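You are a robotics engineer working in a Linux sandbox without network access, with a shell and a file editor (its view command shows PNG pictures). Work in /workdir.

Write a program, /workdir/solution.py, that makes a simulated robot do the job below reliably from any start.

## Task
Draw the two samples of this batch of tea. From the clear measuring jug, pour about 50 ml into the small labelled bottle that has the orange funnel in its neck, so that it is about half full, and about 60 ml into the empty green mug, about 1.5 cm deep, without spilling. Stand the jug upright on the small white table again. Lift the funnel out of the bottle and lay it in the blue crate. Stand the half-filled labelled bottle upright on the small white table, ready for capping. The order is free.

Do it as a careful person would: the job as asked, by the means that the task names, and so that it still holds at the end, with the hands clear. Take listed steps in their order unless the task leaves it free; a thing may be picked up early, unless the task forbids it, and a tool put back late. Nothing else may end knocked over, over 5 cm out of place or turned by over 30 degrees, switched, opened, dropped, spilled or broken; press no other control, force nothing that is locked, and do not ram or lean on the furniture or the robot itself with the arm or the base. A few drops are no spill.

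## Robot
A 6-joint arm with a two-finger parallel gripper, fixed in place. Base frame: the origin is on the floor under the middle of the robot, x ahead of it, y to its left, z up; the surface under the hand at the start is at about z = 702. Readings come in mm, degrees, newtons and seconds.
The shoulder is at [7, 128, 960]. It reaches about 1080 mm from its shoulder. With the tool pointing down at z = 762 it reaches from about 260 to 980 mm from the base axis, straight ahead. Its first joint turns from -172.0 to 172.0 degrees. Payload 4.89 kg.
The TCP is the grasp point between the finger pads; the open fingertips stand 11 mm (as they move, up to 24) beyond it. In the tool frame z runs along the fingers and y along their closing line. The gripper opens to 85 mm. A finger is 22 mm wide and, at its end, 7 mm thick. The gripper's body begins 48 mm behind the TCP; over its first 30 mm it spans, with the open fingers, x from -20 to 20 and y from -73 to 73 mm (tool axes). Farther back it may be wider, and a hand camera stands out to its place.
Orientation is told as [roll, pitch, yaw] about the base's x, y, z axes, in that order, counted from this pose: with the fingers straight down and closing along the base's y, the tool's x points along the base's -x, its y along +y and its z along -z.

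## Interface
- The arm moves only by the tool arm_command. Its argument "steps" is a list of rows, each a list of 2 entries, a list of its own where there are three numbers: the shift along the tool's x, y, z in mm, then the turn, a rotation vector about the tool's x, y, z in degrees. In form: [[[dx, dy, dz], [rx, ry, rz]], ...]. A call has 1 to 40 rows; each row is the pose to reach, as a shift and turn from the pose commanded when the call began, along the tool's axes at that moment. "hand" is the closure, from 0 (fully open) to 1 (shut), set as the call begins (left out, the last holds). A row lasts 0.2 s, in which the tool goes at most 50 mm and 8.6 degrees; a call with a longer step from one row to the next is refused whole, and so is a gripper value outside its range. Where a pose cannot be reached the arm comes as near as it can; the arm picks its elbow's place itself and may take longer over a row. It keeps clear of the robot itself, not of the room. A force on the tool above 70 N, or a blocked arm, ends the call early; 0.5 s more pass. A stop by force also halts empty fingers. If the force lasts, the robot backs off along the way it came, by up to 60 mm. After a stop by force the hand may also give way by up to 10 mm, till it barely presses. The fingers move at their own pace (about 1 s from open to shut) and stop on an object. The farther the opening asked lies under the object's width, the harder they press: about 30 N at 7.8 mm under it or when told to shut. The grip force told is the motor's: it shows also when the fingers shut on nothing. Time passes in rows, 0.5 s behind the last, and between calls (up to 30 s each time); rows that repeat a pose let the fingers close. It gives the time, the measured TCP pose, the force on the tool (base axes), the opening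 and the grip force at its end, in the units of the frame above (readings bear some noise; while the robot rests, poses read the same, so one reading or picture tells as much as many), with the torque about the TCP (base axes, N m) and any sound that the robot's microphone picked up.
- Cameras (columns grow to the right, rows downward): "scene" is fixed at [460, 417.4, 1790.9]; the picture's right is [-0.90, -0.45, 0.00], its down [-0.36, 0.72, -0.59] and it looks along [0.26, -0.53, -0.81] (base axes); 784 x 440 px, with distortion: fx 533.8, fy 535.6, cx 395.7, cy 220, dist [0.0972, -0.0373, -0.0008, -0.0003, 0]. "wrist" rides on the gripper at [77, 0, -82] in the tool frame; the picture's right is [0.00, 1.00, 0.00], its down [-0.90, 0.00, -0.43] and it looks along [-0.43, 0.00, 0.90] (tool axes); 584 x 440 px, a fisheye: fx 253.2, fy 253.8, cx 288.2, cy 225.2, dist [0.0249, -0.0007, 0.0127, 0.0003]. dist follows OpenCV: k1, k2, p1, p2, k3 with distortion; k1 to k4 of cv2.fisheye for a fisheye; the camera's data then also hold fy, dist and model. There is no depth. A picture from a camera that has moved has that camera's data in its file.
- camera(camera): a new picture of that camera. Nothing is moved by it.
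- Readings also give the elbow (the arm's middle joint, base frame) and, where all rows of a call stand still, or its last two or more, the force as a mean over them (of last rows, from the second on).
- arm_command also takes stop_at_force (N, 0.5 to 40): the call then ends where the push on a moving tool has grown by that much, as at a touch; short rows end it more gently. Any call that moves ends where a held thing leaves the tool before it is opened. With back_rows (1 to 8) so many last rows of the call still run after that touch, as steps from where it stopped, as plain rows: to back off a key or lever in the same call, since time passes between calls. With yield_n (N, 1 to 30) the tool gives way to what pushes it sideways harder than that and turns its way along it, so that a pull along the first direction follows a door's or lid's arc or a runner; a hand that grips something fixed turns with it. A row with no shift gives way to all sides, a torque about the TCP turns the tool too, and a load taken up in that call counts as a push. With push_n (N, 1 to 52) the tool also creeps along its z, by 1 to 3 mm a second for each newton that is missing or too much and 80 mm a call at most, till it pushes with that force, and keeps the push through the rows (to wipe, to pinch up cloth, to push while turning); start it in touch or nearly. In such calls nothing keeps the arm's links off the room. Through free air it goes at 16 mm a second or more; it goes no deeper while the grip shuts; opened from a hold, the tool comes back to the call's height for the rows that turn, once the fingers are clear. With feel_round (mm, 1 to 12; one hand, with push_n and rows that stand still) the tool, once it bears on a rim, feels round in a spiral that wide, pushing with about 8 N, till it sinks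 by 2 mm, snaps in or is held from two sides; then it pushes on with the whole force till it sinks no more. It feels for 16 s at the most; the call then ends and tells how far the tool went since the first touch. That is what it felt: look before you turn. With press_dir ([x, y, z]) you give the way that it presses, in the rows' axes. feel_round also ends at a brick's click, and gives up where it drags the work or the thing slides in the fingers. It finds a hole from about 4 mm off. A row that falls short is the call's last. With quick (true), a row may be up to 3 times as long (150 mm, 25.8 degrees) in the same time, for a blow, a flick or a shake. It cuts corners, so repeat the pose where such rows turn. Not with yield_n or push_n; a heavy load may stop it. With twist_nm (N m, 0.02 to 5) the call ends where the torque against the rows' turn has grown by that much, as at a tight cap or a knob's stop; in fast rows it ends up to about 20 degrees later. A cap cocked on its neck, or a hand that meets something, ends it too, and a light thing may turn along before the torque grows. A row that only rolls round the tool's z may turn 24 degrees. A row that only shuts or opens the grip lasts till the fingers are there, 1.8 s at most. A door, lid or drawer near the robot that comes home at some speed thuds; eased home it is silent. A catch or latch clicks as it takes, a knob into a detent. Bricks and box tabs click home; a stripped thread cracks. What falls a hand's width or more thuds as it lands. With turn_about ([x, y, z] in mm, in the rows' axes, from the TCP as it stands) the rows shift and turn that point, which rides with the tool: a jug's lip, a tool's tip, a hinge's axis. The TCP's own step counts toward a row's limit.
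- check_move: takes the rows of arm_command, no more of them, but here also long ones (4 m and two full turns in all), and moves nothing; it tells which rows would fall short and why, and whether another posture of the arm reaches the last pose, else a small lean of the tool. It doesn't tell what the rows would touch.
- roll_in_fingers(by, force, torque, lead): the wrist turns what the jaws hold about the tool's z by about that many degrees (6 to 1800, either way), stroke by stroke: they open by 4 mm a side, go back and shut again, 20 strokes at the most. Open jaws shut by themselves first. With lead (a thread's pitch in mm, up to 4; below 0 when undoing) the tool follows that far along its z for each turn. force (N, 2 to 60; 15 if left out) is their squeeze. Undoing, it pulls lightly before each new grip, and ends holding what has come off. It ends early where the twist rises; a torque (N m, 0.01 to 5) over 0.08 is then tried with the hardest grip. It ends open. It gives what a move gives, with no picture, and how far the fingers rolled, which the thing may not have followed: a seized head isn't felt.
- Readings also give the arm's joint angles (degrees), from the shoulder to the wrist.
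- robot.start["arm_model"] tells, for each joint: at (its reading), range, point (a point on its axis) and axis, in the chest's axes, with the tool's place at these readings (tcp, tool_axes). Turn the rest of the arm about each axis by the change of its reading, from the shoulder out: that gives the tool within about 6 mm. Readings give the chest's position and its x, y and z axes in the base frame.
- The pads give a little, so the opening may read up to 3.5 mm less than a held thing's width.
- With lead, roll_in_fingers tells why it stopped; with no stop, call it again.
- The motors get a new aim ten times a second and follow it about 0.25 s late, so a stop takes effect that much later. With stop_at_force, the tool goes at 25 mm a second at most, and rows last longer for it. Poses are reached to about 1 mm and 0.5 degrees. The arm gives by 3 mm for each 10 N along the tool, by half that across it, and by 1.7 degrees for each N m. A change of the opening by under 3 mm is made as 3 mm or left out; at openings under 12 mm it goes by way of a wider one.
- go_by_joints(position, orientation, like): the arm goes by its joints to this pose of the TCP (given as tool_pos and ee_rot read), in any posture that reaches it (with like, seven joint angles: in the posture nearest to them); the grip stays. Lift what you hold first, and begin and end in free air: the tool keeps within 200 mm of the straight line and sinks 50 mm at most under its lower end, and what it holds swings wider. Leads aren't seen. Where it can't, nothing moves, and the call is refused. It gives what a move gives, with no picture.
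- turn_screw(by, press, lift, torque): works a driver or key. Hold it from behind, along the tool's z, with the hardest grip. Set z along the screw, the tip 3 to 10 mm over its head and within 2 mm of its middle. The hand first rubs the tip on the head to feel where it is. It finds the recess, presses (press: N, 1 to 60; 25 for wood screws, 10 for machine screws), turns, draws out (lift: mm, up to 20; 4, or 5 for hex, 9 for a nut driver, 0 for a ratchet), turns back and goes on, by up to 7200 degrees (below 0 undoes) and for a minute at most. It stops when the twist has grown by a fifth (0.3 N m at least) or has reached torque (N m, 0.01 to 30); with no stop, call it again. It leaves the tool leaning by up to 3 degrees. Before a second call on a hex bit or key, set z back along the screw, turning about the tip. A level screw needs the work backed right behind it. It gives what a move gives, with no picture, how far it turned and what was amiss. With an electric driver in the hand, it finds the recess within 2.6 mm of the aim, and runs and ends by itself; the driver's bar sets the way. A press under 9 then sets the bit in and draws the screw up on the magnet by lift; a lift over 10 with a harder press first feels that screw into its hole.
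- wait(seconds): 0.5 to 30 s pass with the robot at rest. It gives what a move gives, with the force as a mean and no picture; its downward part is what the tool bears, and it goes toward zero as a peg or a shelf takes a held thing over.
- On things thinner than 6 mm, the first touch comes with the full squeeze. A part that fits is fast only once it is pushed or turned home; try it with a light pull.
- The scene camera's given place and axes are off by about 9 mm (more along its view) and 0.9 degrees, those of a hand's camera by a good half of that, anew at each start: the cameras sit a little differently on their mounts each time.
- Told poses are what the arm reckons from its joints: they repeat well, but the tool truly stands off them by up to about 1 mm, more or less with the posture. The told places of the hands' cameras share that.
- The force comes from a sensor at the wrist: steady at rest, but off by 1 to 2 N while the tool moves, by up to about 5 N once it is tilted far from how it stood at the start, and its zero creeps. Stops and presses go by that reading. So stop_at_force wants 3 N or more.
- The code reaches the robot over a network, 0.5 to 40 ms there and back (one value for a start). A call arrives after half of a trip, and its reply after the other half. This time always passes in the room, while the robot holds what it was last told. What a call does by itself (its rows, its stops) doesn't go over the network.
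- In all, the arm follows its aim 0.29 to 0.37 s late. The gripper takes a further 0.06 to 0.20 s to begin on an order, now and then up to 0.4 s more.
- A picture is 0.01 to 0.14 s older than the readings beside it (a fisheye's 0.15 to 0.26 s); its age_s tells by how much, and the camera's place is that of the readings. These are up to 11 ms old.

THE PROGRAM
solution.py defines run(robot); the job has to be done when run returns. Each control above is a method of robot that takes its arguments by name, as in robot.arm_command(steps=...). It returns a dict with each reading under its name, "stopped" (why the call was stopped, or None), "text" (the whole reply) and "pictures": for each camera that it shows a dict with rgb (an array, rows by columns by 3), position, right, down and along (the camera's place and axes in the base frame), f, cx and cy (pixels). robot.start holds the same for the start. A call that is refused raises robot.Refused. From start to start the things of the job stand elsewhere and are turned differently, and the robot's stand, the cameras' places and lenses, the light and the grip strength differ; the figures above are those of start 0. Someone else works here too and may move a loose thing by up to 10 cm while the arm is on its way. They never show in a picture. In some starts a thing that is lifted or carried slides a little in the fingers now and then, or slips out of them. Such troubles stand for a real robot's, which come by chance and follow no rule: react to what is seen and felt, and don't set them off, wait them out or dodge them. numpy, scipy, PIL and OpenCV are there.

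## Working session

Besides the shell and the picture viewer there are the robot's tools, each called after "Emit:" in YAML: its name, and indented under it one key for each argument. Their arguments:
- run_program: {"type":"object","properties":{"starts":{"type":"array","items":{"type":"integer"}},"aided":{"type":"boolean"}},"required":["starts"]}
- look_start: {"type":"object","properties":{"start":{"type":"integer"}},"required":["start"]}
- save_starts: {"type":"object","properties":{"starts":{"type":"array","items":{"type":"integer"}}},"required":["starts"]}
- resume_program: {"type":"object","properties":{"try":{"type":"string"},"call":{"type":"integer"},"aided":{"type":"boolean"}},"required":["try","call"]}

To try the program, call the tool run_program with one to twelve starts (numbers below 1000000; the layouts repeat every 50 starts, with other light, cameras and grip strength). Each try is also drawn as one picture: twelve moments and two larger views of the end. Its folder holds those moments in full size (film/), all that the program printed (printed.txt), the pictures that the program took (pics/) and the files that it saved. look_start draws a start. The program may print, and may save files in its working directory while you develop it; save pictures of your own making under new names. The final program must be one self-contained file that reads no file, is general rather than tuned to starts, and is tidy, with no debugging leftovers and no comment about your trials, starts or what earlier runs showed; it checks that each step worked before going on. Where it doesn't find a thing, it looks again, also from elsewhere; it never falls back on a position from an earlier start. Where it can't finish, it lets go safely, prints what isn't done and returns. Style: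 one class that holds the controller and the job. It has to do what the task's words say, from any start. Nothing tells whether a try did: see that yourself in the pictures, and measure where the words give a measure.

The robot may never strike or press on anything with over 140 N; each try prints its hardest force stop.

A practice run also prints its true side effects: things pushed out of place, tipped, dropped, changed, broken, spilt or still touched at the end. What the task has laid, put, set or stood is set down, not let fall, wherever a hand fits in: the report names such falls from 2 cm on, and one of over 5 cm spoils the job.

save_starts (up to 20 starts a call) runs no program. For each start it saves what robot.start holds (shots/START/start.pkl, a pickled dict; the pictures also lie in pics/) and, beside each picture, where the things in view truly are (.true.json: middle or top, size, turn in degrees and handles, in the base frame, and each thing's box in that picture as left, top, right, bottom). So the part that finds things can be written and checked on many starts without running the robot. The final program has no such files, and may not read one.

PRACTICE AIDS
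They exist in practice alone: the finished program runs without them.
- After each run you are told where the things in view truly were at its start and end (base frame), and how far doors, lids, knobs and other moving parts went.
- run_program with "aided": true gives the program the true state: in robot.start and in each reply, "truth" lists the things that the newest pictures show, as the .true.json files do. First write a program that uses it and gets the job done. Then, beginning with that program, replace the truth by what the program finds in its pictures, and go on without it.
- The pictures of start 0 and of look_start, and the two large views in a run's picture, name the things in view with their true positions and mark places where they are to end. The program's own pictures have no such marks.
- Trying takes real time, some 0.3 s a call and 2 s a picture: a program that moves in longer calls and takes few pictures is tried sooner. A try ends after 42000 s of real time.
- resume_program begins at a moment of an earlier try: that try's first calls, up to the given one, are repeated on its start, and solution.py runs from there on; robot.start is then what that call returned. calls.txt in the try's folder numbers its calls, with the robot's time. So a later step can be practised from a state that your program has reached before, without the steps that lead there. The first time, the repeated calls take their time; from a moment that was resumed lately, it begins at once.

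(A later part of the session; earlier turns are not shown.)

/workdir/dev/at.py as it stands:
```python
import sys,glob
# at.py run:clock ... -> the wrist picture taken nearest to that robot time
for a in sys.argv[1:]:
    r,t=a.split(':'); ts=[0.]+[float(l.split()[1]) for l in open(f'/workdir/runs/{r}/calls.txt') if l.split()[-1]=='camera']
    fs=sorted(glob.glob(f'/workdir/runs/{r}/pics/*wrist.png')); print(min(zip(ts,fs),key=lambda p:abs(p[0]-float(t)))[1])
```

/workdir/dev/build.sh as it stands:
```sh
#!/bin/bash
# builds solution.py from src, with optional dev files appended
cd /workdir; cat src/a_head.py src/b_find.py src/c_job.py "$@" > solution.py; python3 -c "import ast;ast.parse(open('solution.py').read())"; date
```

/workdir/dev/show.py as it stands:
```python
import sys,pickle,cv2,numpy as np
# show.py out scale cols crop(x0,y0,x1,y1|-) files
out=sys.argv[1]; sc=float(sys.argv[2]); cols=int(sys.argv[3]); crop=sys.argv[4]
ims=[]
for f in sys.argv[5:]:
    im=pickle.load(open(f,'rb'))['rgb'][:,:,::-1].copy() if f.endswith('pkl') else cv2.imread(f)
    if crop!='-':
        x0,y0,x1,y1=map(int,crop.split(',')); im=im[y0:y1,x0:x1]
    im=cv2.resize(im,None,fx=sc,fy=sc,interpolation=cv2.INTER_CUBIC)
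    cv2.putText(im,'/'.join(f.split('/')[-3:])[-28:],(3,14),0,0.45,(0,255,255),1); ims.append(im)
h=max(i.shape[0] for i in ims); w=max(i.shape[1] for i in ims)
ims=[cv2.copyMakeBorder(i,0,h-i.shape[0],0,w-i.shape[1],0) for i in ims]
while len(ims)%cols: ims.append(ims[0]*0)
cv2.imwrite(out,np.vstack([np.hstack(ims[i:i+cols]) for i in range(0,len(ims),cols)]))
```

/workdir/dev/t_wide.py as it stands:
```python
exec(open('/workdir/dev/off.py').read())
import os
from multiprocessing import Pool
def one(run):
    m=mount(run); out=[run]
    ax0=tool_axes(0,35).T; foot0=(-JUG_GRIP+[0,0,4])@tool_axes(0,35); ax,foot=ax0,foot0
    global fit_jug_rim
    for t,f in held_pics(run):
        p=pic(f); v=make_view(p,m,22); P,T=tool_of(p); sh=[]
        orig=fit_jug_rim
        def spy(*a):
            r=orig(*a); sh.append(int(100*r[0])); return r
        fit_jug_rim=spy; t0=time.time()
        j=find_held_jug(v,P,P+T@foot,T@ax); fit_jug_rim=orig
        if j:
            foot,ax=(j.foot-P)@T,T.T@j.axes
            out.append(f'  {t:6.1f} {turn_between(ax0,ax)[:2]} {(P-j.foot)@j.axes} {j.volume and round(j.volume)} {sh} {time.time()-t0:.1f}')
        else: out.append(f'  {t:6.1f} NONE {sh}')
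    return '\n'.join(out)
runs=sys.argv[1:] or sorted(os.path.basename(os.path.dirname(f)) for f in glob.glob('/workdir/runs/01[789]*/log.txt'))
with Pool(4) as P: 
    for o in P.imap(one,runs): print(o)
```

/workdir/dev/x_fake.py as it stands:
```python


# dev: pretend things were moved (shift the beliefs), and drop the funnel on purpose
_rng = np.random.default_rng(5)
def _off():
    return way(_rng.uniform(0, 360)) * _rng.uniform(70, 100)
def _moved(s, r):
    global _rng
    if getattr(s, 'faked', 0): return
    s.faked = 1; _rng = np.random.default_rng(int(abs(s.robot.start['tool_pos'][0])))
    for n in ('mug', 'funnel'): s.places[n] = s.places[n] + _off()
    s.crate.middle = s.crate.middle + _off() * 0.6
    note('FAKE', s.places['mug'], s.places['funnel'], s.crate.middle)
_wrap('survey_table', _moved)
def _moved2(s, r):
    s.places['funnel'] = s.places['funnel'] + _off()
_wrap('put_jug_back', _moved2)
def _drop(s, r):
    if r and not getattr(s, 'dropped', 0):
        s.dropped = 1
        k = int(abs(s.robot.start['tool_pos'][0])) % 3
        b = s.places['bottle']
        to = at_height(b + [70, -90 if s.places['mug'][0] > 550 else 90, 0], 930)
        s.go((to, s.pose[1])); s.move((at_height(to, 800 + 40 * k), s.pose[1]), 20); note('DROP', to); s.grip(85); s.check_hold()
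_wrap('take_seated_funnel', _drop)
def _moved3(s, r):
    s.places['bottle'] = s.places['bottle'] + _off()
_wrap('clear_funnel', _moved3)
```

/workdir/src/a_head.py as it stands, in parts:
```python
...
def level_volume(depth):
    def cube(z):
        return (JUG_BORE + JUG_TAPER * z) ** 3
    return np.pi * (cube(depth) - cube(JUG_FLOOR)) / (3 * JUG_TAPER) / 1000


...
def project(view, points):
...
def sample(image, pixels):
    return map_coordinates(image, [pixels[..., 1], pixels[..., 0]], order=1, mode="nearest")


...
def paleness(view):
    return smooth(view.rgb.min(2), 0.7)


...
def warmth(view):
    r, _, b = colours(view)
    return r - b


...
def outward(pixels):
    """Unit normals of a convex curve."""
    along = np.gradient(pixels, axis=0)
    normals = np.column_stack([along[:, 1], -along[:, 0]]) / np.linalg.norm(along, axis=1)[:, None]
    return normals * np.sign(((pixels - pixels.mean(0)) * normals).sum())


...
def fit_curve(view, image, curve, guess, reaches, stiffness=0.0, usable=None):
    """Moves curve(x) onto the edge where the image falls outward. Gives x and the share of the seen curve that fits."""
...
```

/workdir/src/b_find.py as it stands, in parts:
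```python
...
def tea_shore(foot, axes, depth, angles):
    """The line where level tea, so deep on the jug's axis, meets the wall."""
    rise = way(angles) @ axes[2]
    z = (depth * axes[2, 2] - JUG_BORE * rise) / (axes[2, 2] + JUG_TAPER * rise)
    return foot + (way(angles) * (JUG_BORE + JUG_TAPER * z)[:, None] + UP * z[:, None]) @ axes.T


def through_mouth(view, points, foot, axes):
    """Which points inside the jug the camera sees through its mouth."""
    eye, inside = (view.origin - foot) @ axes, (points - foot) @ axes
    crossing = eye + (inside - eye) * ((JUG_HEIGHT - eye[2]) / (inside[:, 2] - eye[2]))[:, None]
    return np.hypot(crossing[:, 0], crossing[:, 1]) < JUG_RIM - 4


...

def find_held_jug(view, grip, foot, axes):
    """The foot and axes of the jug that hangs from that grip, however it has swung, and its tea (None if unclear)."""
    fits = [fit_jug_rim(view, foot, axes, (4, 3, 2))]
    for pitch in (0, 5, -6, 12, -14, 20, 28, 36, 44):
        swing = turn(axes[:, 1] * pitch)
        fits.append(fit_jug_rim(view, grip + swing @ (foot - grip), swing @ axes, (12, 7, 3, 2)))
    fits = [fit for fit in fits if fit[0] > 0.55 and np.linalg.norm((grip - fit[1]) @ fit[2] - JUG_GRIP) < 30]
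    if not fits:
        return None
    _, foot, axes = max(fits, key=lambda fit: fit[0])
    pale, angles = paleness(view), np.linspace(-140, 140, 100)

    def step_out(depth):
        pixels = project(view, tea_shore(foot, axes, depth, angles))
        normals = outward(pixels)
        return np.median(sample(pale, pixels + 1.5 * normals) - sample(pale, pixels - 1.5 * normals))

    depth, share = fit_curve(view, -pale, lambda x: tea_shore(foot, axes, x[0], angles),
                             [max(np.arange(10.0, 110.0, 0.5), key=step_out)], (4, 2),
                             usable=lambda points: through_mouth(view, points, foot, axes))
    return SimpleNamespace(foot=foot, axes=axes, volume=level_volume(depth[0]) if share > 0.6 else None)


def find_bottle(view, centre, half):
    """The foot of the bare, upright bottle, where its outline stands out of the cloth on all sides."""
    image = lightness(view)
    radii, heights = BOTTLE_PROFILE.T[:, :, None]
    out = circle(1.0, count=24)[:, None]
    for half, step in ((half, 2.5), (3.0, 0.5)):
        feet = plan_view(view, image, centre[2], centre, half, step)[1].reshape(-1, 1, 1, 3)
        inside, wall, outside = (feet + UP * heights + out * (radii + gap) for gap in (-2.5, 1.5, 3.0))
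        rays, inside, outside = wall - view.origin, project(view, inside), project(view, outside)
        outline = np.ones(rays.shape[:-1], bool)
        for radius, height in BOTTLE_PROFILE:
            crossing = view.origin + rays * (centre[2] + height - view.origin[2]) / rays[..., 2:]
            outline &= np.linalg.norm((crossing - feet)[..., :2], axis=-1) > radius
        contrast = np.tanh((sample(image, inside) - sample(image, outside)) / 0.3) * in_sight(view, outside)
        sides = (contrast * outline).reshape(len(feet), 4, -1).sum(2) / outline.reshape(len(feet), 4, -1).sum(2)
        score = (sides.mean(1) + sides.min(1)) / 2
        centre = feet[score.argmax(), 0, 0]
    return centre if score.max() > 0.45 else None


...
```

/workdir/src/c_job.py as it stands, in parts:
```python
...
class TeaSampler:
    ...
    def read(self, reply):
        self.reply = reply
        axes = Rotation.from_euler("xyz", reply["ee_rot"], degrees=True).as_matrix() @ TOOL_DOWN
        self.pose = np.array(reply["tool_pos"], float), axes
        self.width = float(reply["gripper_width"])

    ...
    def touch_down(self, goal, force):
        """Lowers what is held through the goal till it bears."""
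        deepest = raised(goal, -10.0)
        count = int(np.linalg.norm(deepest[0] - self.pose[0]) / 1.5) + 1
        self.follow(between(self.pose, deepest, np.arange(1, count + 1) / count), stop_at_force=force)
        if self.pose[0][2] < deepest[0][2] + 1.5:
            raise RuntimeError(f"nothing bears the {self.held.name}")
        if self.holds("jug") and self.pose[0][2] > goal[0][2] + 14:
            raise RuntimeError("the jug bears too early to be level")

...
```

```bash
cd /workdir && python3 - <<'EOF'
c=open('src/b_find.py').read()
def rep(a,b):
    global c
    assert c.count(a)==1,(c.count(a),a)
    c=c.replace(a,b)
def span(a,b,new):
    global c
    i=c.index(a); j=c.index(b,i); c=c[:i]+new+c[j:]
span("    pale, angles = paleness(view), np.linspace(-140, 140, 100)","def find_bottle",'''    share, depth = max(fit_tea_level(view, image, foot, axes) for image in (-paleness(view), warmth(view)))
    return SimpleNamespace(foot=foot, axes=axes, volume=level_volume(depth) if share > 0.6 else None)


''')
rep("def find_held_jug(",'''def fit_tea_level(view, image, foot, axes):
    """The share of the tea's edge in the jug that fits where the image falls outward, and the tea's depth."""
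    def shore(x):
        return tea_shore(foot, axes, x[0], np.linspace(-140, 140, 100))

    def fall(x):
        pixels = project(view, shore(x))
        normals = outward(pixels)
        return np.median(sample(image, pixels - 1.5 * normals) - sample(image, pixels + 1.5 * normals))

    x, share = fit_curve(view, image, shore, max(np.arange(10.0, 110.0, 0.5)[:, None], key=fall), (4, 2),
                         usable=lambda points: through_mouth(view, points, foot, axes))
    return share, x[0]


def find_held_jug(''')
open('src/b_find.py','w').write(c)
c=open('src/c_job.py').read()
rep("goal[0][2] + 14:","goal[0][2] + 10:")
open('src/c_job.py','w').write(c)
EOF
cp /tmp/wide.txt /tmp/wide0.txt; python3 dev/t_wide.py > /tmp/wide.txt; diff <(cut -d'[' -f1-3 /tmp/wide0.txt) <(cut -d'[' -f1-3 /tmp/wide.txt) | grep '^[<>]' | head -40; dev/build.sh dev/dbg.py dev/x_fake.py
```

```text
<     57.1 [-0.1 -0.3] [-65.    1.3  98.2] None 
>     57.1 [-0.1 -0.3] [-65.    1.3  98.2] 342 
<    315.7 [-0.2 34.7] [-71.6  -0.1 116.5] 289 
>    315.7 [-0.2 34.7] [-71.6  -0.1 116.5] 294 
<    338.4 [-0.1 36.4] [-73.5  -0.1 118.3] 290 
>    338.4 [-0.1 36.4] [-73.5  -0.1 118.3] 294 
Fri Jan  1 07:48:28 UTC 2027
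```

Emit:
run_program:
  starts: [24,26,27,28,29,30]

```text
start 24: the program ran to its end; ended at 211 s after 138 calls; force stops 0; side effects: none; picture: runs/025_start24/film.png
truly, at the start (base frame, mm): measuring jug middle [907.0, 131.0, 1009.0], turned 10.0 degrees; labelled sample bottle middle [570.0, -50.0, 756.0], turned -90.0 degrees; tasting mug middle [616.0, 79.0, 749.0], turned 134.0 degrees; white lap table top [965.0, -50.0, 949.0], turned -90.0 degrees; small orange funnel middle [570.0, -50.0, 815.0], turned -90.0 degrees; crate top [403.0, -271.0, 714.0], turned -62.0 degrees
truly, at the end (base frame, mm): measuring jug middle [645.0, -118.0, 762.0], turned 34.0 degrees; labelled sample bottle middle [570.0, -50.0, 756.0], turned -90.0 degrees; tasting mug middle [616.0, 79.0, 749.0], turned 134.0 degrees; white lap table top [965.0, -50.0, 949.0], turned -90.0 degrees; small orange funnel middle [570.0, -50.0, 815.0], turned -90.0 degrees; crate top [403.0, -271.0, 714.0], turned -62.0 degrees
truly, parts that move: left table leg turns from 0 (shut) to 99 (open) degrees: -0 at the start, -0 to -0 on the way, -0 at the end; phone side button slides from 0 (shut) to 1 (open) mm: -0 at the start, -0 to -0 on the way, -0 at the end
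Poured 70 ml into the mug.
Trouble: the jug has swung in the fingers.
Trouble: a move fell short (out of reach).
Trouble: a move fell short (out of reach).
Trouble: a move fell short (out of reach).
Trouble: a move fell short (out of reach).
Trouble: a move fell short (out of reach).
Trouble: a move fell short (out of reach).
Trouble: a move fell short (out of reach).
Trouble: a move fell short (out of reach).
Trouble: a move fell short (out of reach).
Not done: pour the bottle's sample; stand the jug on the white table; lay the funnel in the crate; stand the bottle on the white table.

start 26: the program ran to its end; ended at 262 s after 183 calls; force stops 0; side effects: none; picture: runs/025_start26/film.png
truly, at the start (base frame, mm): measuring jug middle [957.0, 181.0, 1009.0], turned 10.0 degrees; labelled sample bottle middle [620.0, 0.0, 756.0], turned -90.0 degrees; tasting mug middle [763.0, 78.0, 749.0], turned 114.0 degrees; white lap table top [1015.0, 0.0, 949.0], turned -90.0 degrees; small orange funnel middle [620.0, 0.0, 815.0], turned -90.0 degrees; crate top [473.0, -390.0, 714.0], turned -107.0 degrees
truly, at the end (base frame, mm): measuring jug middle [959.0, 181.0, 1009.0], turned 10.0 degrees; labelled sample bottle middle [620.0, 1.0, 756.0], turned -90.0 degrees; tasting mug middle [763.0, 78.0, 749.0], turned 114.0 degrees; white lap table top [1015.0, 0.0, 949.0], turned -90.0 degrees; small orange funnel middle [685.0, -70.0, 723.0], turned -103.0 degrees; crate top [473.0, -390.0, 714.0], turned -107.0 degrees
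truly, parts that move: right table leg turns from 0 (shut) to 99 (open) degrees: -0 at the start, -0 to -0 on the way, -0 at the end
Poured 60 ml into the mug.
Poured 55 ml into the funnel.
Trouble: the funnel slipped out of the fingers.
Trouble: there is no room to grip the fallen funnel.
Trouble: there is no room to grip the fallen funnel.
Trouble: there is no room to grip the fallen funnel.
Trouble: there is no room to grip the fallen funnel.
Not done: lay the funnel in the crate; stand the bottle on the white table.

start 27: the program ran to its end; ended at 311 s after 201 calls; force stops 0; side effects: none; picture: runs/025_start27/film.png
truly, at the start (base frame, mm): measuring jug middle [907.0, 131.0, 1009.0], turned 10.0 degrees; labelled sample bottle middle [570.0, -50.0, 756.0], turned -90.0 degrees; tasting mug middle [421.0, -38.0, 749.0], turned 171.0 degrees; white lap table top [965.0, -50.0, 949.0], turned -90.0 degrees; small orange funnel middle [570.0, -50.0, 815.0], turned -90.0 degrees; crate top [428.0, -396.0, 714.0], turned 139.0 degrees; open tea bottle middle [892.0, 45.0, 1003.0], turned -20.0 degrees; open tea bottle middle [890.0, -55.0, 1003.0], turned 50.0 degrees; open tea bottle middle [974.0, 42.0, 1003.0], turned -90.0 degrees; white screw cap middle [942.0, -136.0, 956.0], turned -90.0 degrees; white screw cap middle [927.0, -170.0, 956.0], turned 120.0 degrees; white lap table middle [956.0, -51.0, 932.0], turned -90.0 degrees; white screw cap middle [1026.0, 22.0, 1053.0], turned -43.0 degrees; white screw cap middle [1025.0, -69.0, 1053.0], turned 51.0 degrees; white screw cap middle [927.0, -209.0, 956.0], turned -30.0 degrees; white screw cap middle [1025.0, 75.0, 1053.0], turned -90.0 degrees
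truly, at the end (base frame, mm): measuring jug middle [908.0, 132.0, 1009.0], turned 9.0 degrees; labelled sample bottle middle [570.0, -50.0, 756.0], turned -90.0 degrees; tasting mug middle [421.0, -38.0, 749.0], turned 171.0 degrees; white lap table top [965.0, -50.0, 949.0], turned -90.0 degrees; small orange funnel middle [414.0, -410.0, 735.0], turned -64.0 degrees; crate top [428.0, -396.0, 714.0], turned 139.0 degrees
truly, parts that move: left table leg turns from 0 (shut) to 99 (open) degrees: -0 at the start, -0 to -0 on the way, -0 at the end; right table leg turns from 0 (shut) to 99 (open) degrees: -0 at the start, -0 to -0 on the way, -0 at the end
Poured 65 ml into the mug.
Poured 53 ml into the funnel.
Trouble: the funnel slipped out of the fingers.
Trouble: there is no room to grip the bottle.
Trouble: there is no room to grip the bottle.
Trouble: there is no room to grip the bottle.
Trouble: there is no room to grip the bottle.
Trouble: there is no room to grip the bottle.
Not done: stand the bottle on the white table.

start 28: the program ran to its end; ended at 271 s after 190 calls; force stops 0; side effects: none; picture: runs/025_start28/film.png
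truly, at the start (base frame, mm): measuring jug middle [907.0, 131.0, 1009.0], turned 10.0 degrees; labelled sample bottle middle [570.0, -50.0, 756.0], turned -90.0 degrees; tasting mug middle [550.0, 170.0, 749.0], turned -149.0 degrees; small orange funnel middle [570.0, -50.0, 815.0], turned -90.0 degrees; crate top [598.0, -301.0, 714.0], turned 44.0 degrees
truly, at the end (base frame, mm): measuring jug middle [908.0, 132.0, 1009.0], turned 9.0 degrees; labelled sample bottle middle [570.0, -50.0, 756.0], turned -90.0 degrees; tasting mug middle [550.0, 170.0, 749.0], turned -149.0 degrees; small orange funnel middle [617.0, -99.0, 723.0], turned -178.0 degrees; crate top [598.0, -301.0, 714.0], turned 44.0 degrees
truly, parts that move: right table leg turns from 0 (shut) to 99 (open) degrees: -0 at the start, -0 to -0 on the way, -0 at the end
Poured 64 ml into the mug.
Poured 53 ml into the funnel.
Trouble: the funnel slipped out of the fingers.
Trouble: there is no room to grip the fallen funnel.
Trouble: there is no room to grip the fallen funnel.
Trouble: there is no room to grip the fallen funnel.
Trouble: there is no room to grip the fallen funnel.
Not done: lay the funnel in the crate; stand the bottle on the white table.

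start 29: the program ran to its end; ended at 294 s after 185 calls; force stops 0; side effects: none; picture: runs/025_start29/film.png
truly, at the start (base frame, mm): measuring jug middle [907.0, 81.0, 1009.0], turned 10.0 degrees; labelled sample bottle middle [570.0, -100.0, 756.0], turned -90.0 degrees; tasting mug middle [347.0, 8.0, 749.0], turned -174.0 degrees; small orange funnel middle [570.0, -100.0, 815.0], turned -90.0 degrees; crate top [317.0, -290.0, 714.0], turned -149.0 degrees
truly, at the end (base frame, mm): measuring jug middle [909.0, 81.0, 1009.0], turned 10.0 degrees; labelled sample bottle middle [857.0, -282.0, 1003.0], turned -133.0 degrees; tasting mug middle [347.0, 8.0, 749.0], turned -174.0 degrees; white lap table top [965.0, -100.0, 949.0], turned -90.0 degrees; small orange funnel middle [301.0, -277.0, 735.0], turned -94.0 degrees; crate top [317.0, -290.0, 714.0], turned -149.0 degrees
truly, parts that move: left table leg turns from 0 (shut) to 99 (open) degrees: -0 at the start, -0 to -0 on the way, -0 at the end; right table leg turns from 0 (shut) to 99 (open) degrees: -0 at the start, -0 to -0 on the way, -0 at the end
Poured 61 ml into the mug.
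Poured 53 ml into the funnel.
Trouble: the funnel slipped out of the fingers.
The job is done.

start 30: the program ran to its end; ended at 290 s after 193 calls; force stops 0; side effects: none; picture: runs/025_start30/film.png
truly, at the start (base frame, mm): measuring jug middle [907.0, 131.0, 1009.0], turned 10.0 degrees; labelled sample bottle middle [570.0, -50.0, 756.0], turned -90.0 degrees; tasting mug middle [578.0, 183.0, 749.0], turned 10.0 degrees; white lap table top [965.0, -50.0, 949.0], turned -90.0 degrees; small orange funnel middle [570.0, -50.0, 815.0], turned -90.0 degrees; crate top [544.0, -364.0, 714.0], turned 134.0 degrees
truly, at the end (base frame, mm): measuring jug middle [909.0, 131.0, 1009.0], turned 9.0 degrees; labelled sample bottle middle [570.0, -50.0, 756.0], turned -90.0 degrees; tasting mug middle [578.0, 183.0, 749.0], turned 10.0 degrees; white lap table top [965.0, -50.0, 949.0], turned -90.0 degrees; small orange funnel middle [592.0, -199.0, 723.0], turned -2.0 degrees; crate top [544.0, -364.0, 714.0], turned 134.0 degrees
Poured 64 ml into the mug.
Poured 53 ml into the funnel.
Trouble: the funnel slipped out of the fingers.
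Trouble: a move fell short (stopped in row 14: the force on the tool changed by as much as was asked; the commanded pose now lies on the row's line, as far along as the tool got).
Trouble: a move fell short (stopped in row 13: the force on the tool changed by as much as was asked; the commanded pose now lies on the row's line, as far along as the tool got).
Trouble: a move fell short (stopped in row 13: the force on the tool changed by as much as was asked; the commanded pose now lies on the row's line, as far along as the tool got).
Trouble: a move fell short (stopped in row 14: the force on the tool changed by as much as was asked; the commanded pose now lies on the row's line, as far along as the tool got).
Not done: lay the funnel in the crate; stand the bottle on the white table.
```

```bash
cd /workdir; cut -c1-170 runs/025_start24/log.txt | head -60
```

```text
13.8 survey [-2.8  3.3 -2.9  0.4  0.5 -0.6] 702.0 [631.5  67.5] [572.9 -49.7] [ 405. -270.] 117.0
20.5 FAKE [720.5 101.3 797. ] [491.5 -79.9 853. ] [ 448.5 -231.7  787. ]
26.1 jug [922.1 134.1 949. ] 9.8
36.6 take jug 22.3 23.4
43.1   held [-0.   0.7  1.1] [-0.4  2.7  0. ] 372.7
48.6   look ['tea']
53.7   look ['tea']
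58.4   look ['tea']
64.5   look ['mug', 'tea']
69.9   look ['tea']
76.4   look ['mug', 'tea']
81.1   look ['funnel', 'mug', 'tea']
81.1 sight mug 369.3 [633.3  70. ] [573.9 -48.7]
93.3   held [ 2.   1.1 -4.4] [-0.4  2.4  0. ] None
93.3   rim mug [-2.7 -2.6] 100
102.6 pour mug True head 18.6 amount 62.0 lag 0.0
107.2   look ['mug', 'tea']
107.2 sight mug 299.0 [631.4  63.6] [573.9 -48.7]
113.1   look ['funnel', 'mug', 'tea']
113.1 sight funnel 298.3 [632.  66.] [573.1 -51.9]
122.4   held [ 1.2 -0.  -6.3] [-0.2  4.8 -0. ] 280.2
122.4   rim funnel [-3.   3.2] 100
131.8 pour funnel True head 114.3 amount 52.0 lag -3.3
136.2   look ['funnel', 'mug', 'tea']
136.2 sight funnel 253.9 [633.2  67.8] [572.5 -48.2]
148.7   rim funnel [-1.5  1.8] 97
158.1 pour funnel True head 34.7 amount 7.6 lag -0.3
162.9   held [  5.    0.2 -26.2] [-0.1 19.6  0. ] None
162.9 recover [448.4  58.2 979.3] 22.3 None
165.5   off [-0.2 -0.2 -0.6] 3.7 None ['_rc2', 'attempt', 'run']
166.4   off [-165.   -21.8  -91.4] 25.1 None ['go', 'put_jug_back', 'g']
167.5 recover [449.2  57.9 980.6] 22.3 None
168.3   off [-1.  -0.7 -2.1] 3.7 None ['_rc2', 'attempt', 'run']
169.2   off [-165.   -21.8  -91.4] 25.1 None ['go', 'put_jug_back', 'g']
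170.3 recover [449.2  57.9 980.6] 22.3 None
171.2   off [-1.  -0.7 -2.1] 3.7 None ['_rc2', 'attempt', 'run']
172.1   off [-165.   -21.8  -91.4] 25.1 None ['go', 'put_jug_back', 'g']
173.2 recover [449.2  57.9 980.6] 22.3 None
174.1   off [-1.  -0.7 -2.1] 3.7 None ['_rc2', 'attempt', 'run']
175.0   off [-165.   -21.8  -91.4] 25.1 None ['go', 'put_jug_back', 'g']
176.1 recover [449.2  57.9 980.6] 22.3 None
177.0   off [-1.  -0.7 -2.1] 3.7 None ['_rc2', 'attempt', 'run']
177.9   off [-165.   -21.8  -91.4] 25.1 None ['go', 'put_jug_back', 'g']
179.0 recover [449.2  57.9 980.6] 22.3 None
179.9   off [-1.  -0.7 -2.1] 3.7 None ['_rc2', 'attempt', 'run']
180.8   off [-165.   -21.8  -91.4] 25.1 None ['go', 'put_jug_back', 'g']
181.9 recover [449.2  57.9 980.6] 22.3 None
182.8   off [-1.  -0.7 -2.1] 3.7 None ['_rc2', 'attempt', 'run']
183.7   off [-165.   -21.8  -91.4] 25.1 None ['go', 'put_jug_back', 'g']
184.8 recover [449.2  57.9 980.6] 22.3 None
185.7   off [-1.  -0.7 -2.1] 3.7 None ['_rc2', 'attempt', 'run']
186.6   off [-165.   -21.8  -91.4] 25.1 None ['go', 'put_jug_back', 'g']
187.7 recover [449.2  57.9 980.6] 22.3 None
188.5   off [-1.  -0.7 -2.1] 3.7 None ['_rc2', 'attempt', 'run']
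189.4   off [-165.   -21.8  -91.4] 25.1 None ['go', 'put_jug_back', 'g']
199.7 down jug [ 600.1 -149.6] 5.1 w 22.3
```

```bash
cd /workdir && for s in 26 27 28 30; do echo == $s; sed -n '/take funnel/,$p' runs/025_start$s/log.txt | cut -c1-150 | head -16; done
```

```text
== 26
175.4 take funnel 71.6 10.8
182.3 DROP [690.7 -90.2 930. ]
184.0 recover [690.7 -90.1 879.6] 85.2 None
192.9   loose [682.6 -52.6] -82.2
197.9   loose [682.  -51.5] -75.6
199.9   loose [681.1 -51.5] -74.8
199.9 recover [ 675.8 -105.5  863.8] 85.2 None
210.2   loose [682.4 -53.2] -82.0
215.4   loose [681.7 -51.6] -74.5
217.4   loose [681.2 -51.4] -75.0
217.4 recover [ 675.2 -106.2  863.5] 85.2 None
227.7   loose [682.6 -53.2] -82.2
232.7   loose [681.8 -51. ] -76.4
234.7   loose [680.7 -51.5] -74.5
234.7 recover [ 675.1 -105.1  864.5] 85.2 None
245.0   loose [682.4 -52.5] -81.5
== 27
169.4 take funnel 72.5 9.2
177.1 DROP [642.   41.4 930. ]
178.8 recover [641.9  41.5 799.5] 85.2 None
187.9   loose [659.6  57. ] -134.1
192.7   loose [664.   59.6] -136.9
194.7   loose [664.3  59.9] -137.0
204.9 take funnel 14.5 25.3
207.8   lay -90.1 20.0
217.2   crate [ 428.8 -397. ] 138.0
217.2   lay -90.1 20.0
219.7   crate [ 428.8 -397. ] 138.0
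219.7   lay -90.1 20.0
227.1 down funnel [ 399.9 -425.9] 0.8 w 14.5
235.9   loose [ 428.5 -395.2] -133.8
245.2   bottle sight_bottle [569.7 -50.4 702. ]
245.2 recover [ 437.9 -172.   923.7] 84.8 None
== 28
187.4 take funnel 72.1 12.1
194.0 DROP [ 643.1 -139.6  930. ]
195.6 recover [ 643.7 -139.1  879.8] 85.3 None
204.1   loose [630.  -85.8] -132.2
209.1   loose [630.4 -84.2] -130.9
211.0   loose [630.8 -84.5] -130.8
211.0 recover [ 618.6 -137.7  863.6] 85.3 None
221.1   loose [630.  -86.1] -133.1
226.1   loose [630.4 -84.5] -130.9
228.0   loose [630.5 -84.2] -130.9
228.0 recover [ 618.9 -138.1  863.3] 85.3 None
238.1   loose [630.6 -85.7] -133.2
243.1   loose [630.8 -84.4] -130.9
245.0   loose [630.8 -84.1] -130.6
245.0 recover [ 619.5 -138.5  864.3] 85.3 None
255.1   loose [629.9 -86. ] -133.0
== 30
173.0 take funnel 72.4 9.8
180.1 DROP [ 642.3 -137.5  930. ]
181.7 recover [ 643.3 -137.4  839.9] 85.1 None
190.2   loose [ 578.7 -203.1] None
195.7   loose [ 577.4 -205.9] None
197.5   loose [ 578.9 -206.1] None
204.0 recover [ 579.3 -205.6  785. ] 45.6 stopped in row 14: the force on the tool changed by as much as was asked; the commanded pose now lies on the
215.5   loose [ 578.2 -202.6] None
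220.9   loose [ 579.1 -205.3] None
222.7   loose [ 577.6 -204.5] None
229.2 recover [ 577.5 -203.5  783.5] 45.6 stopped in row 13: the force on the tool changed by as much as was asked; the commanded pose now lies on the
240.8   loose [ 578.3 -202.7] None
246.2   loose [ 577.  -205.4] 29.0
248.0   loose [ 577.8 -204.5] None
254.5 recover [ 578.1 -204.3  783.5] 45.6 stopped in row 13: the force on the tool changed by as much as was asked; the commanded pose now lies on the
266.1   loose [ 578.8 -203.1] None
```

```bash
cd /workdir && for f in runs/0{17,18,19,25}*/log.txt; do r=$(basename $(dirname $f)); echo "$r F=$(grep 'take jug' $f | head -1 | awk '{print $5}') slides: $(grep '  held \[' $f | sed 's/.*\] \[//; s/\].*//' | awk '$2>2{printf "%s ",$2}') down: $(grep 'down jug' $f | awk '{printf "%s ",$(NF-2)}') fun: $(grep 'take funnel' $f | head -1| awk '{print $4,$5}') $(grep -c 'slipped' runs/$r/printed.txt)"; done; python3 dev/show.py /tmp/a.png 0.8 3 - $(python3 dev/at.py 025_start24:136 025_start24:148.7 025_start24:162.9) $(ls runs/025_start24/pics/*wrist.png | tail -1) $(python3 dev/at.py 025_start30:197.5 025_start28:211)
```

```text
017_start1 F=22.5 slides:  down: 7.8  fun: 73.1 12.3 1
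017_start10 F=42.7 slides:  down: 0.1  fun: 72.4 15.7 0
017_start11 F=39.1 slides:  down: 0.9  fun: 71.5 7.0 0
017_start12 F=40.3 slides: 3.2  down: 1.4  fun: 71.2 9.3 0
017_start13 F=38.9 slides: 2.9  down: 1.9  fun: 72.8 13.7 0
017_start14 F=28.8 slides:  down: 1.9  fun: 72.1 6.0 0
017_start15 F=32.9 slides:  down: -0.7  fun: 72.4 15.9 0
017_start3 F=31.3 slides:  down: 3.1  fun: 72.8 13.8 0
017_start4 F=30.6 slides:  down: 1.9  fun: 71.3 7.5 1
017_start6 F=27.8 slides:  down: 2.7  fun: 71.2 7.1 0
017_start7 F=22.0 slides: 4.3  down: 2.0  fun: 72.9 9.4 0
017_start8 F=27.1 slides: 4.7  down: 3.4  fun: 72.9 13.6 0
018_start16 F=31.7 slides:  down: 0.7  fun:  0
018_start18 F=25.8 slides:  down: 0.5  fun: 72.7 11.0 1
018_start19 F=23.5 slides:  down: 1.1  fun:  0
018_start20 F=42.1 slides:  down: 1.7  fun: 72.0 9.3 0
018_start21 F=36.8 slides:  down: 2.7  fun:  0
018_start22 F=20.8 slides: 3.8 2.6  down: 0.5  fun: 71.5 7.3 0
019_start16 F=31.6 slides:  down: 1.2  fun: 71.9 8.8 1
019_start19 F=24.2 slides:  down: 1.2  fun: 72.4 8.1 1
019_start21 F=36.5 slides:  down: 2.7  fun: 72.2 7.8 1
019_start23 F=22.1 slides: 2.9 2.3  down: 1.1  fun: 71.2 6.2 1
019_start24 F=23.5 slides: 4.2 4. 3.9 4.8  down: 6.0 25.0  fun:  0
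019_start26 F=28.9 slides:  down: 1.8  fun:  0
025_start24 F=23.4 slides: 2.7 2.4 4.8 19.6  down: 5.1  fun:  0
025_start26 F=28.6 slides:  down: 1.8  fun: 71.6 10.8 1
025_start27 F=24.8 slides: 3.6  down: 2.0  fun: 72.5 9.2 1
025_start28 F=28.1 slides:  down: 1.7  fun: 72.1 12.1 1
025_start29 F=25.6 slides:  down: 1.6  fun: 73.1 8.1 1
025_start30 F=42.9 slides:  down: 1.0  fun: 72.4 9.8 1
```

View /tmp/a.png

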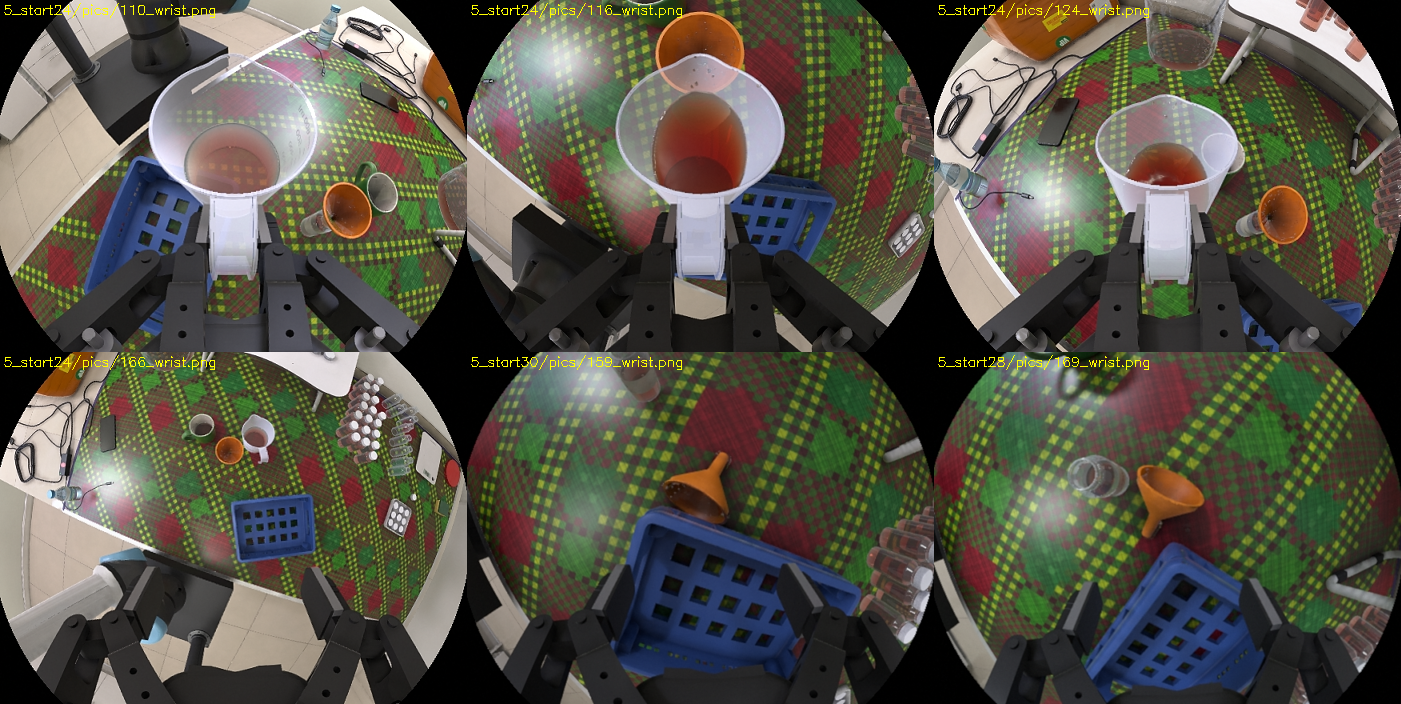

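```bash
cd /workdir && cat dev/tab.py; python3 dev/tab.py | cut -c1-150 | head -45
```

```text
import json,pickle,glob,os
for s in sorted(int(x) for x in os.listdir('shots')):
    d=pickle.load(open(f'shots/{s}/start.pkl','rb'))
    T={}
    for c in ('scene','wrist'):
        for t in json.load(open(f'shots/{s}/pics/000_{c}.true.json'))['things']: T[t['name']]=t
    f=lambda n:(str([int(v) for v in T[n].get('centre',T[n].get('top'))])+' '+str(int(T[n]['yaw']))) if n in T else '-'
    print(s,'jug',f('measuring jug'),'bot',f('labelled sample bottle'),'mug',f('tasting mug'),'tab',f('white lap table'),'crate',f('crate'),'cam',d['pictures']['scene']['position'].round(),'tool',[int(v) for v in d['tool_pos']], d['chest position'])
0 jug [907, 81, 1009] 10 bot [570, -100, 756] -90 mug [439, 35, 749] 146 tab [965, -100, 949] -90 crate [503, -442, 714] 62 cam [ 460.  417. 1791.] to
1 jug [907, 81, 1009] 10 bot [570, -100, 756] -90 mug [349, -39, 749] 109 tab [965, -100, 949] -90 crate [526, -325, 714] -86 cam [  674. -1011.  1952
2 jug [907, 131, 1009] 10 bot [570, -50, 756] -90 mug [306, 158, 749] 54 tab [965, -50, 949] -90 crate [368, -170, 714] 70 cam [ 140.  537. 1616.] too
3 jug [907, 81, 1009] 10 bot [570, -100, 756] -90 mug [534, 55, 749] -72 tab [965, -100, 949] -90 crate [304, -443, 714] 102 cam [ 621.  832. 1838.] t
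4 jug [907, 181, 1009] 10 bot [570, 0, 756] -90 mug [534, 163, 749] 46 tab [965, 0, 949] -90 crate [450, -351, 714] -74 cam [ 674.  602. 1604.] tool [
5 jug [879, 186, 1009] 180 bot [570, 0, 756] -90 mug [406, 217, 749] -74 tab [965, 0, 949] -90 crate [584, -262, 714] 19 cam [ 260. -866. 1926.] tool 
6 jug [907, 181, 1009] 10 bot [570, 0, 756] -90 mug [555, 220, 749] -96 tab [965, 0, 949] -90 crate [399, -191, 714] 95 cam [ 819. -718. 1622.] tool [
7 jug [907, 131, 1009] 10 bot [570, -50, 756] -90 mug [742, 187, 749] -170 tab [965, -50, 949] -90 crate [556, -428, 714] 56 cam [ 791.  429. 1761.] t
8 jug [957, 81, 1009] 10 bot [620, -100, 756] -90 mug [727, 108, 749] -169 tab [1015, -100, 949] -90 crate [358, -302, 714] -53 cam [ 883. -767. 1721.
9 jug [907, 131, 1009] 10 bot [570, -50, 756] -90 mug [465, 150, 749] -29 tab [965, -50, 949] -90 crate [391, -375, 714] -69 cam [ 651.  637. 2047.] t
10 jug [907, 131, 1009] 10 bot [570, -50, 756] -90 mug [403, 71, 749] 124 tab [965, -50, 949] -90 crate [565, -410, 714] 50 cam [ 577. -922. 1605.] to
11 jug [907, 181, 1009] 10 bot [570, 0, 756] -90 mug [594, 233, 749] 81 tab - crate [601, -214, 714] -98 cam [ 577.  714. 1462.] tool [469, 70, 1257] 
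12 jug [907, 181, 1009] 10 bot [570, 0, 756] -90 mug [612, 223, 749] 107 tab [965, 0, 949] -90 crate [442, -379, 714] -22 cam [ 583. -760. 1710.] tool
13 jug [907, 81, 1009] 10 bot [570, -100, 756] -90 mug [382, 0, 749] 85 tab [965, -100, 949] -90 crate [374, -508, 714] 74 cam [ 649.  590. 1488.] too
14 jug [957, 181, 1009] 10 bot [620, 0, 756] -90 mug [645, 186, 749] -135 tab [1015, 0, 949] -90 crate [519, -469, 714] 30 cam [ 516. -727. 1772.] too
15 jug [957, 81, 1009] 10 bot [620, -100, 756] -90 mug [751, 100, 749] 29 tab [1015, -100, 949] -90 crate [388, -208, 714] -163 cam [ 867.  722. 1518.
16 jug [957, 131, 1009] 10 bot [620, -50, 756] -90 mug [350, 87, 749] -120 tab [1015, -50, 949] -90 crate [639, -324, 714] 159 cam [ 576.  467. 1779.]
17 jug [874, 146, 1009] 179 bot [570, -50, 756] -90 mug [342, -18, 749] -108 tab [965, -50, 949] -90 crate [515, -359, 714] 7 cam [ 679.  452. 1726.] 
18 jug [957, 81, 1009] 10 bot [620, -100, 756] -90 mug [456, 96, 749] 117 tab [1015, -100, 949] -90 crate [541, -478, 714] -179 cam [  809. -1009.  20
19 jug [907, 131, 1009] 10 bot [570, -50, 756] -90 mug [327, 112, 749] -50 tab [965, -50, 949] -90 crate [362, -390, 714] -74 cam [ 787. -782. 1718.] 
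20 jug [907, 131, 1009] 10 bot [570, -50, 756] -90 mug [634, 166, 749] 131 tab [965, -50, 949] -90 crate [372, -187, 714] -84 cam [ 640. -794. 1625.] 
21 jug [957, 131, 1009] 10 bot [620, -50, 756] -90 mug [452, -37, 749] 84 tab [1015, -50, 949] -90 crate [462, -313, 714] -19 cam [ 779. -979. 1952.] 
22 jug [957, 131, 1009] 10 bot [620, -50, 756] -90 mug [417, 71, 749] -64 tab [1015, -50, 949] -90 crate [413, -244, 714] -73 cam [ 984. -746. 1629.] 
23 jug [907, 181, 1009] 10 bot [570, 0, 756] -90 mug [571, 159, 749] -112 tab [965, 0, 949] -90 crate [417, -318, 714] -158 cam [ 913. -628. 1739.] to
24 jug [907, 131, 1009] 10 bot [570, -50, 756] -90 mug [616, 79, 749] 134 tab [965, -50, 949] -90 crate [403, -271, 714] -62 cam [ 437. -938. 1971.] t
25 jug [909, 132, 1009] -179 bot [570, -50, 756] -90 mug [478, 154, 749] 64 tab [965, -50, 949] -90 crate [384, -206, 714] -99 cam [ 800.  669. 1618.]
26 jug [957, 181, 1009] 10 bot [620, 0, 756] -90 mug [763, 78, 749] 114 tab [1015, 0, 949] -90 crate [473, -390, 714] -107 cam [ 864.  607. 2061.] too
27 jug [907, 131, 1009] 10 bot [570, -50, 756] -90 mug [421, -38, 749] 171 tab [956, -51, 932] -90 crate [428, -396, 714] 139 cam [ 676. -787. 1722.] 
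28 jug [907, 131, 1009] 10 bot [570, -50, 756] -90 mug [550, 170, 749] -149 tab - crate [598, -301, 714] 44 cam [ 590.  649. 1465.] tool [464, -96, 12
29 jug [907, 81, 1009] 10 bot [570, -100, 756] -90 mug [347, 8, 749] -174 tab - crate [317, -290, 714] -149 cam [ 847.  626. 1564.] tool [478, -291, 1
30 jug [907, 131, 1009] 10 bot [570, -50, 756] -90 mug [578, 183, 749] 10 tab [965, -50, 949] -90 crate [544, -364, 714] 134 cam [ 845. -694. 1703.] t
31 jug [907, 81, 1009] 10 bot [570, -100, 756] -90 mug [619, 32, 749] 171 tab [965, -100, 949] -90 crate [424, -560, 714] -92 cam [ 829. -925. 1688.] 
32 jug [907, 131, 1009] 10 bot [570, -50, 756] -90 mug [367, 120, 749] 81 tab [965, -50, 949] -90 crate [297, -325, 714] 91 cam [  996. -1129.  1787.]
33 jug [907, 131, 1009] 10 bot [570, -50, 756] -90 mug [282, 93, 749] 159 tab [965, -50, 949] -90 crate [365, -384, 714] -96 cam [ 689.  613. 1593.] t
34 jug [907, 181, 1009] 10 bot [570, 0, 756] -90 mug [620, 147, 749] -141 tab [965, 0, 949] -90 crate [408, -340, 714] -53 cam [ 602. -750. 1720.] too
35 jug [907, 131, 1009] 10 bot [570, -50, 756] -90 mug [381, 171, 749] -1 tab [965, -50, 949] -90 crate [294, -349, 714] 141 cam [ -10. -995. 1867.] t
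36 jug [957, 81, 1009] 10 bot [620, -100, 756] -90 mug [825, 91, 749] -45 tab [1015, -100, 949] -90 crate [594, -545, 714] -5 cam [ 898. -788. 1744.] 
37 jug [907, 131, 1009] 10 bot [570, -50, 756] -90 mug [527, 66, 749] -99 tab [965, -50, 949] -90 crate [578, -430, 714] 70 cam [ 770. -874. 1602.] to
38 jug [907, 131, 1009] 10 bot [570, -50, 756] -90 mug [703, 143, 749] 112 tab [965, -50, 949] -90 crate [528, -395, 714] -112 cam [ 386. -812. 1732.]
39 jug [907, 81, 1009] 10 bot [570, -100, 756] -90 mug [507, 123, 749] 62 tab [965, -100, 949] -90 crate [422, -375, 714] 5 cam [ 568. -798. 1672.] to
```

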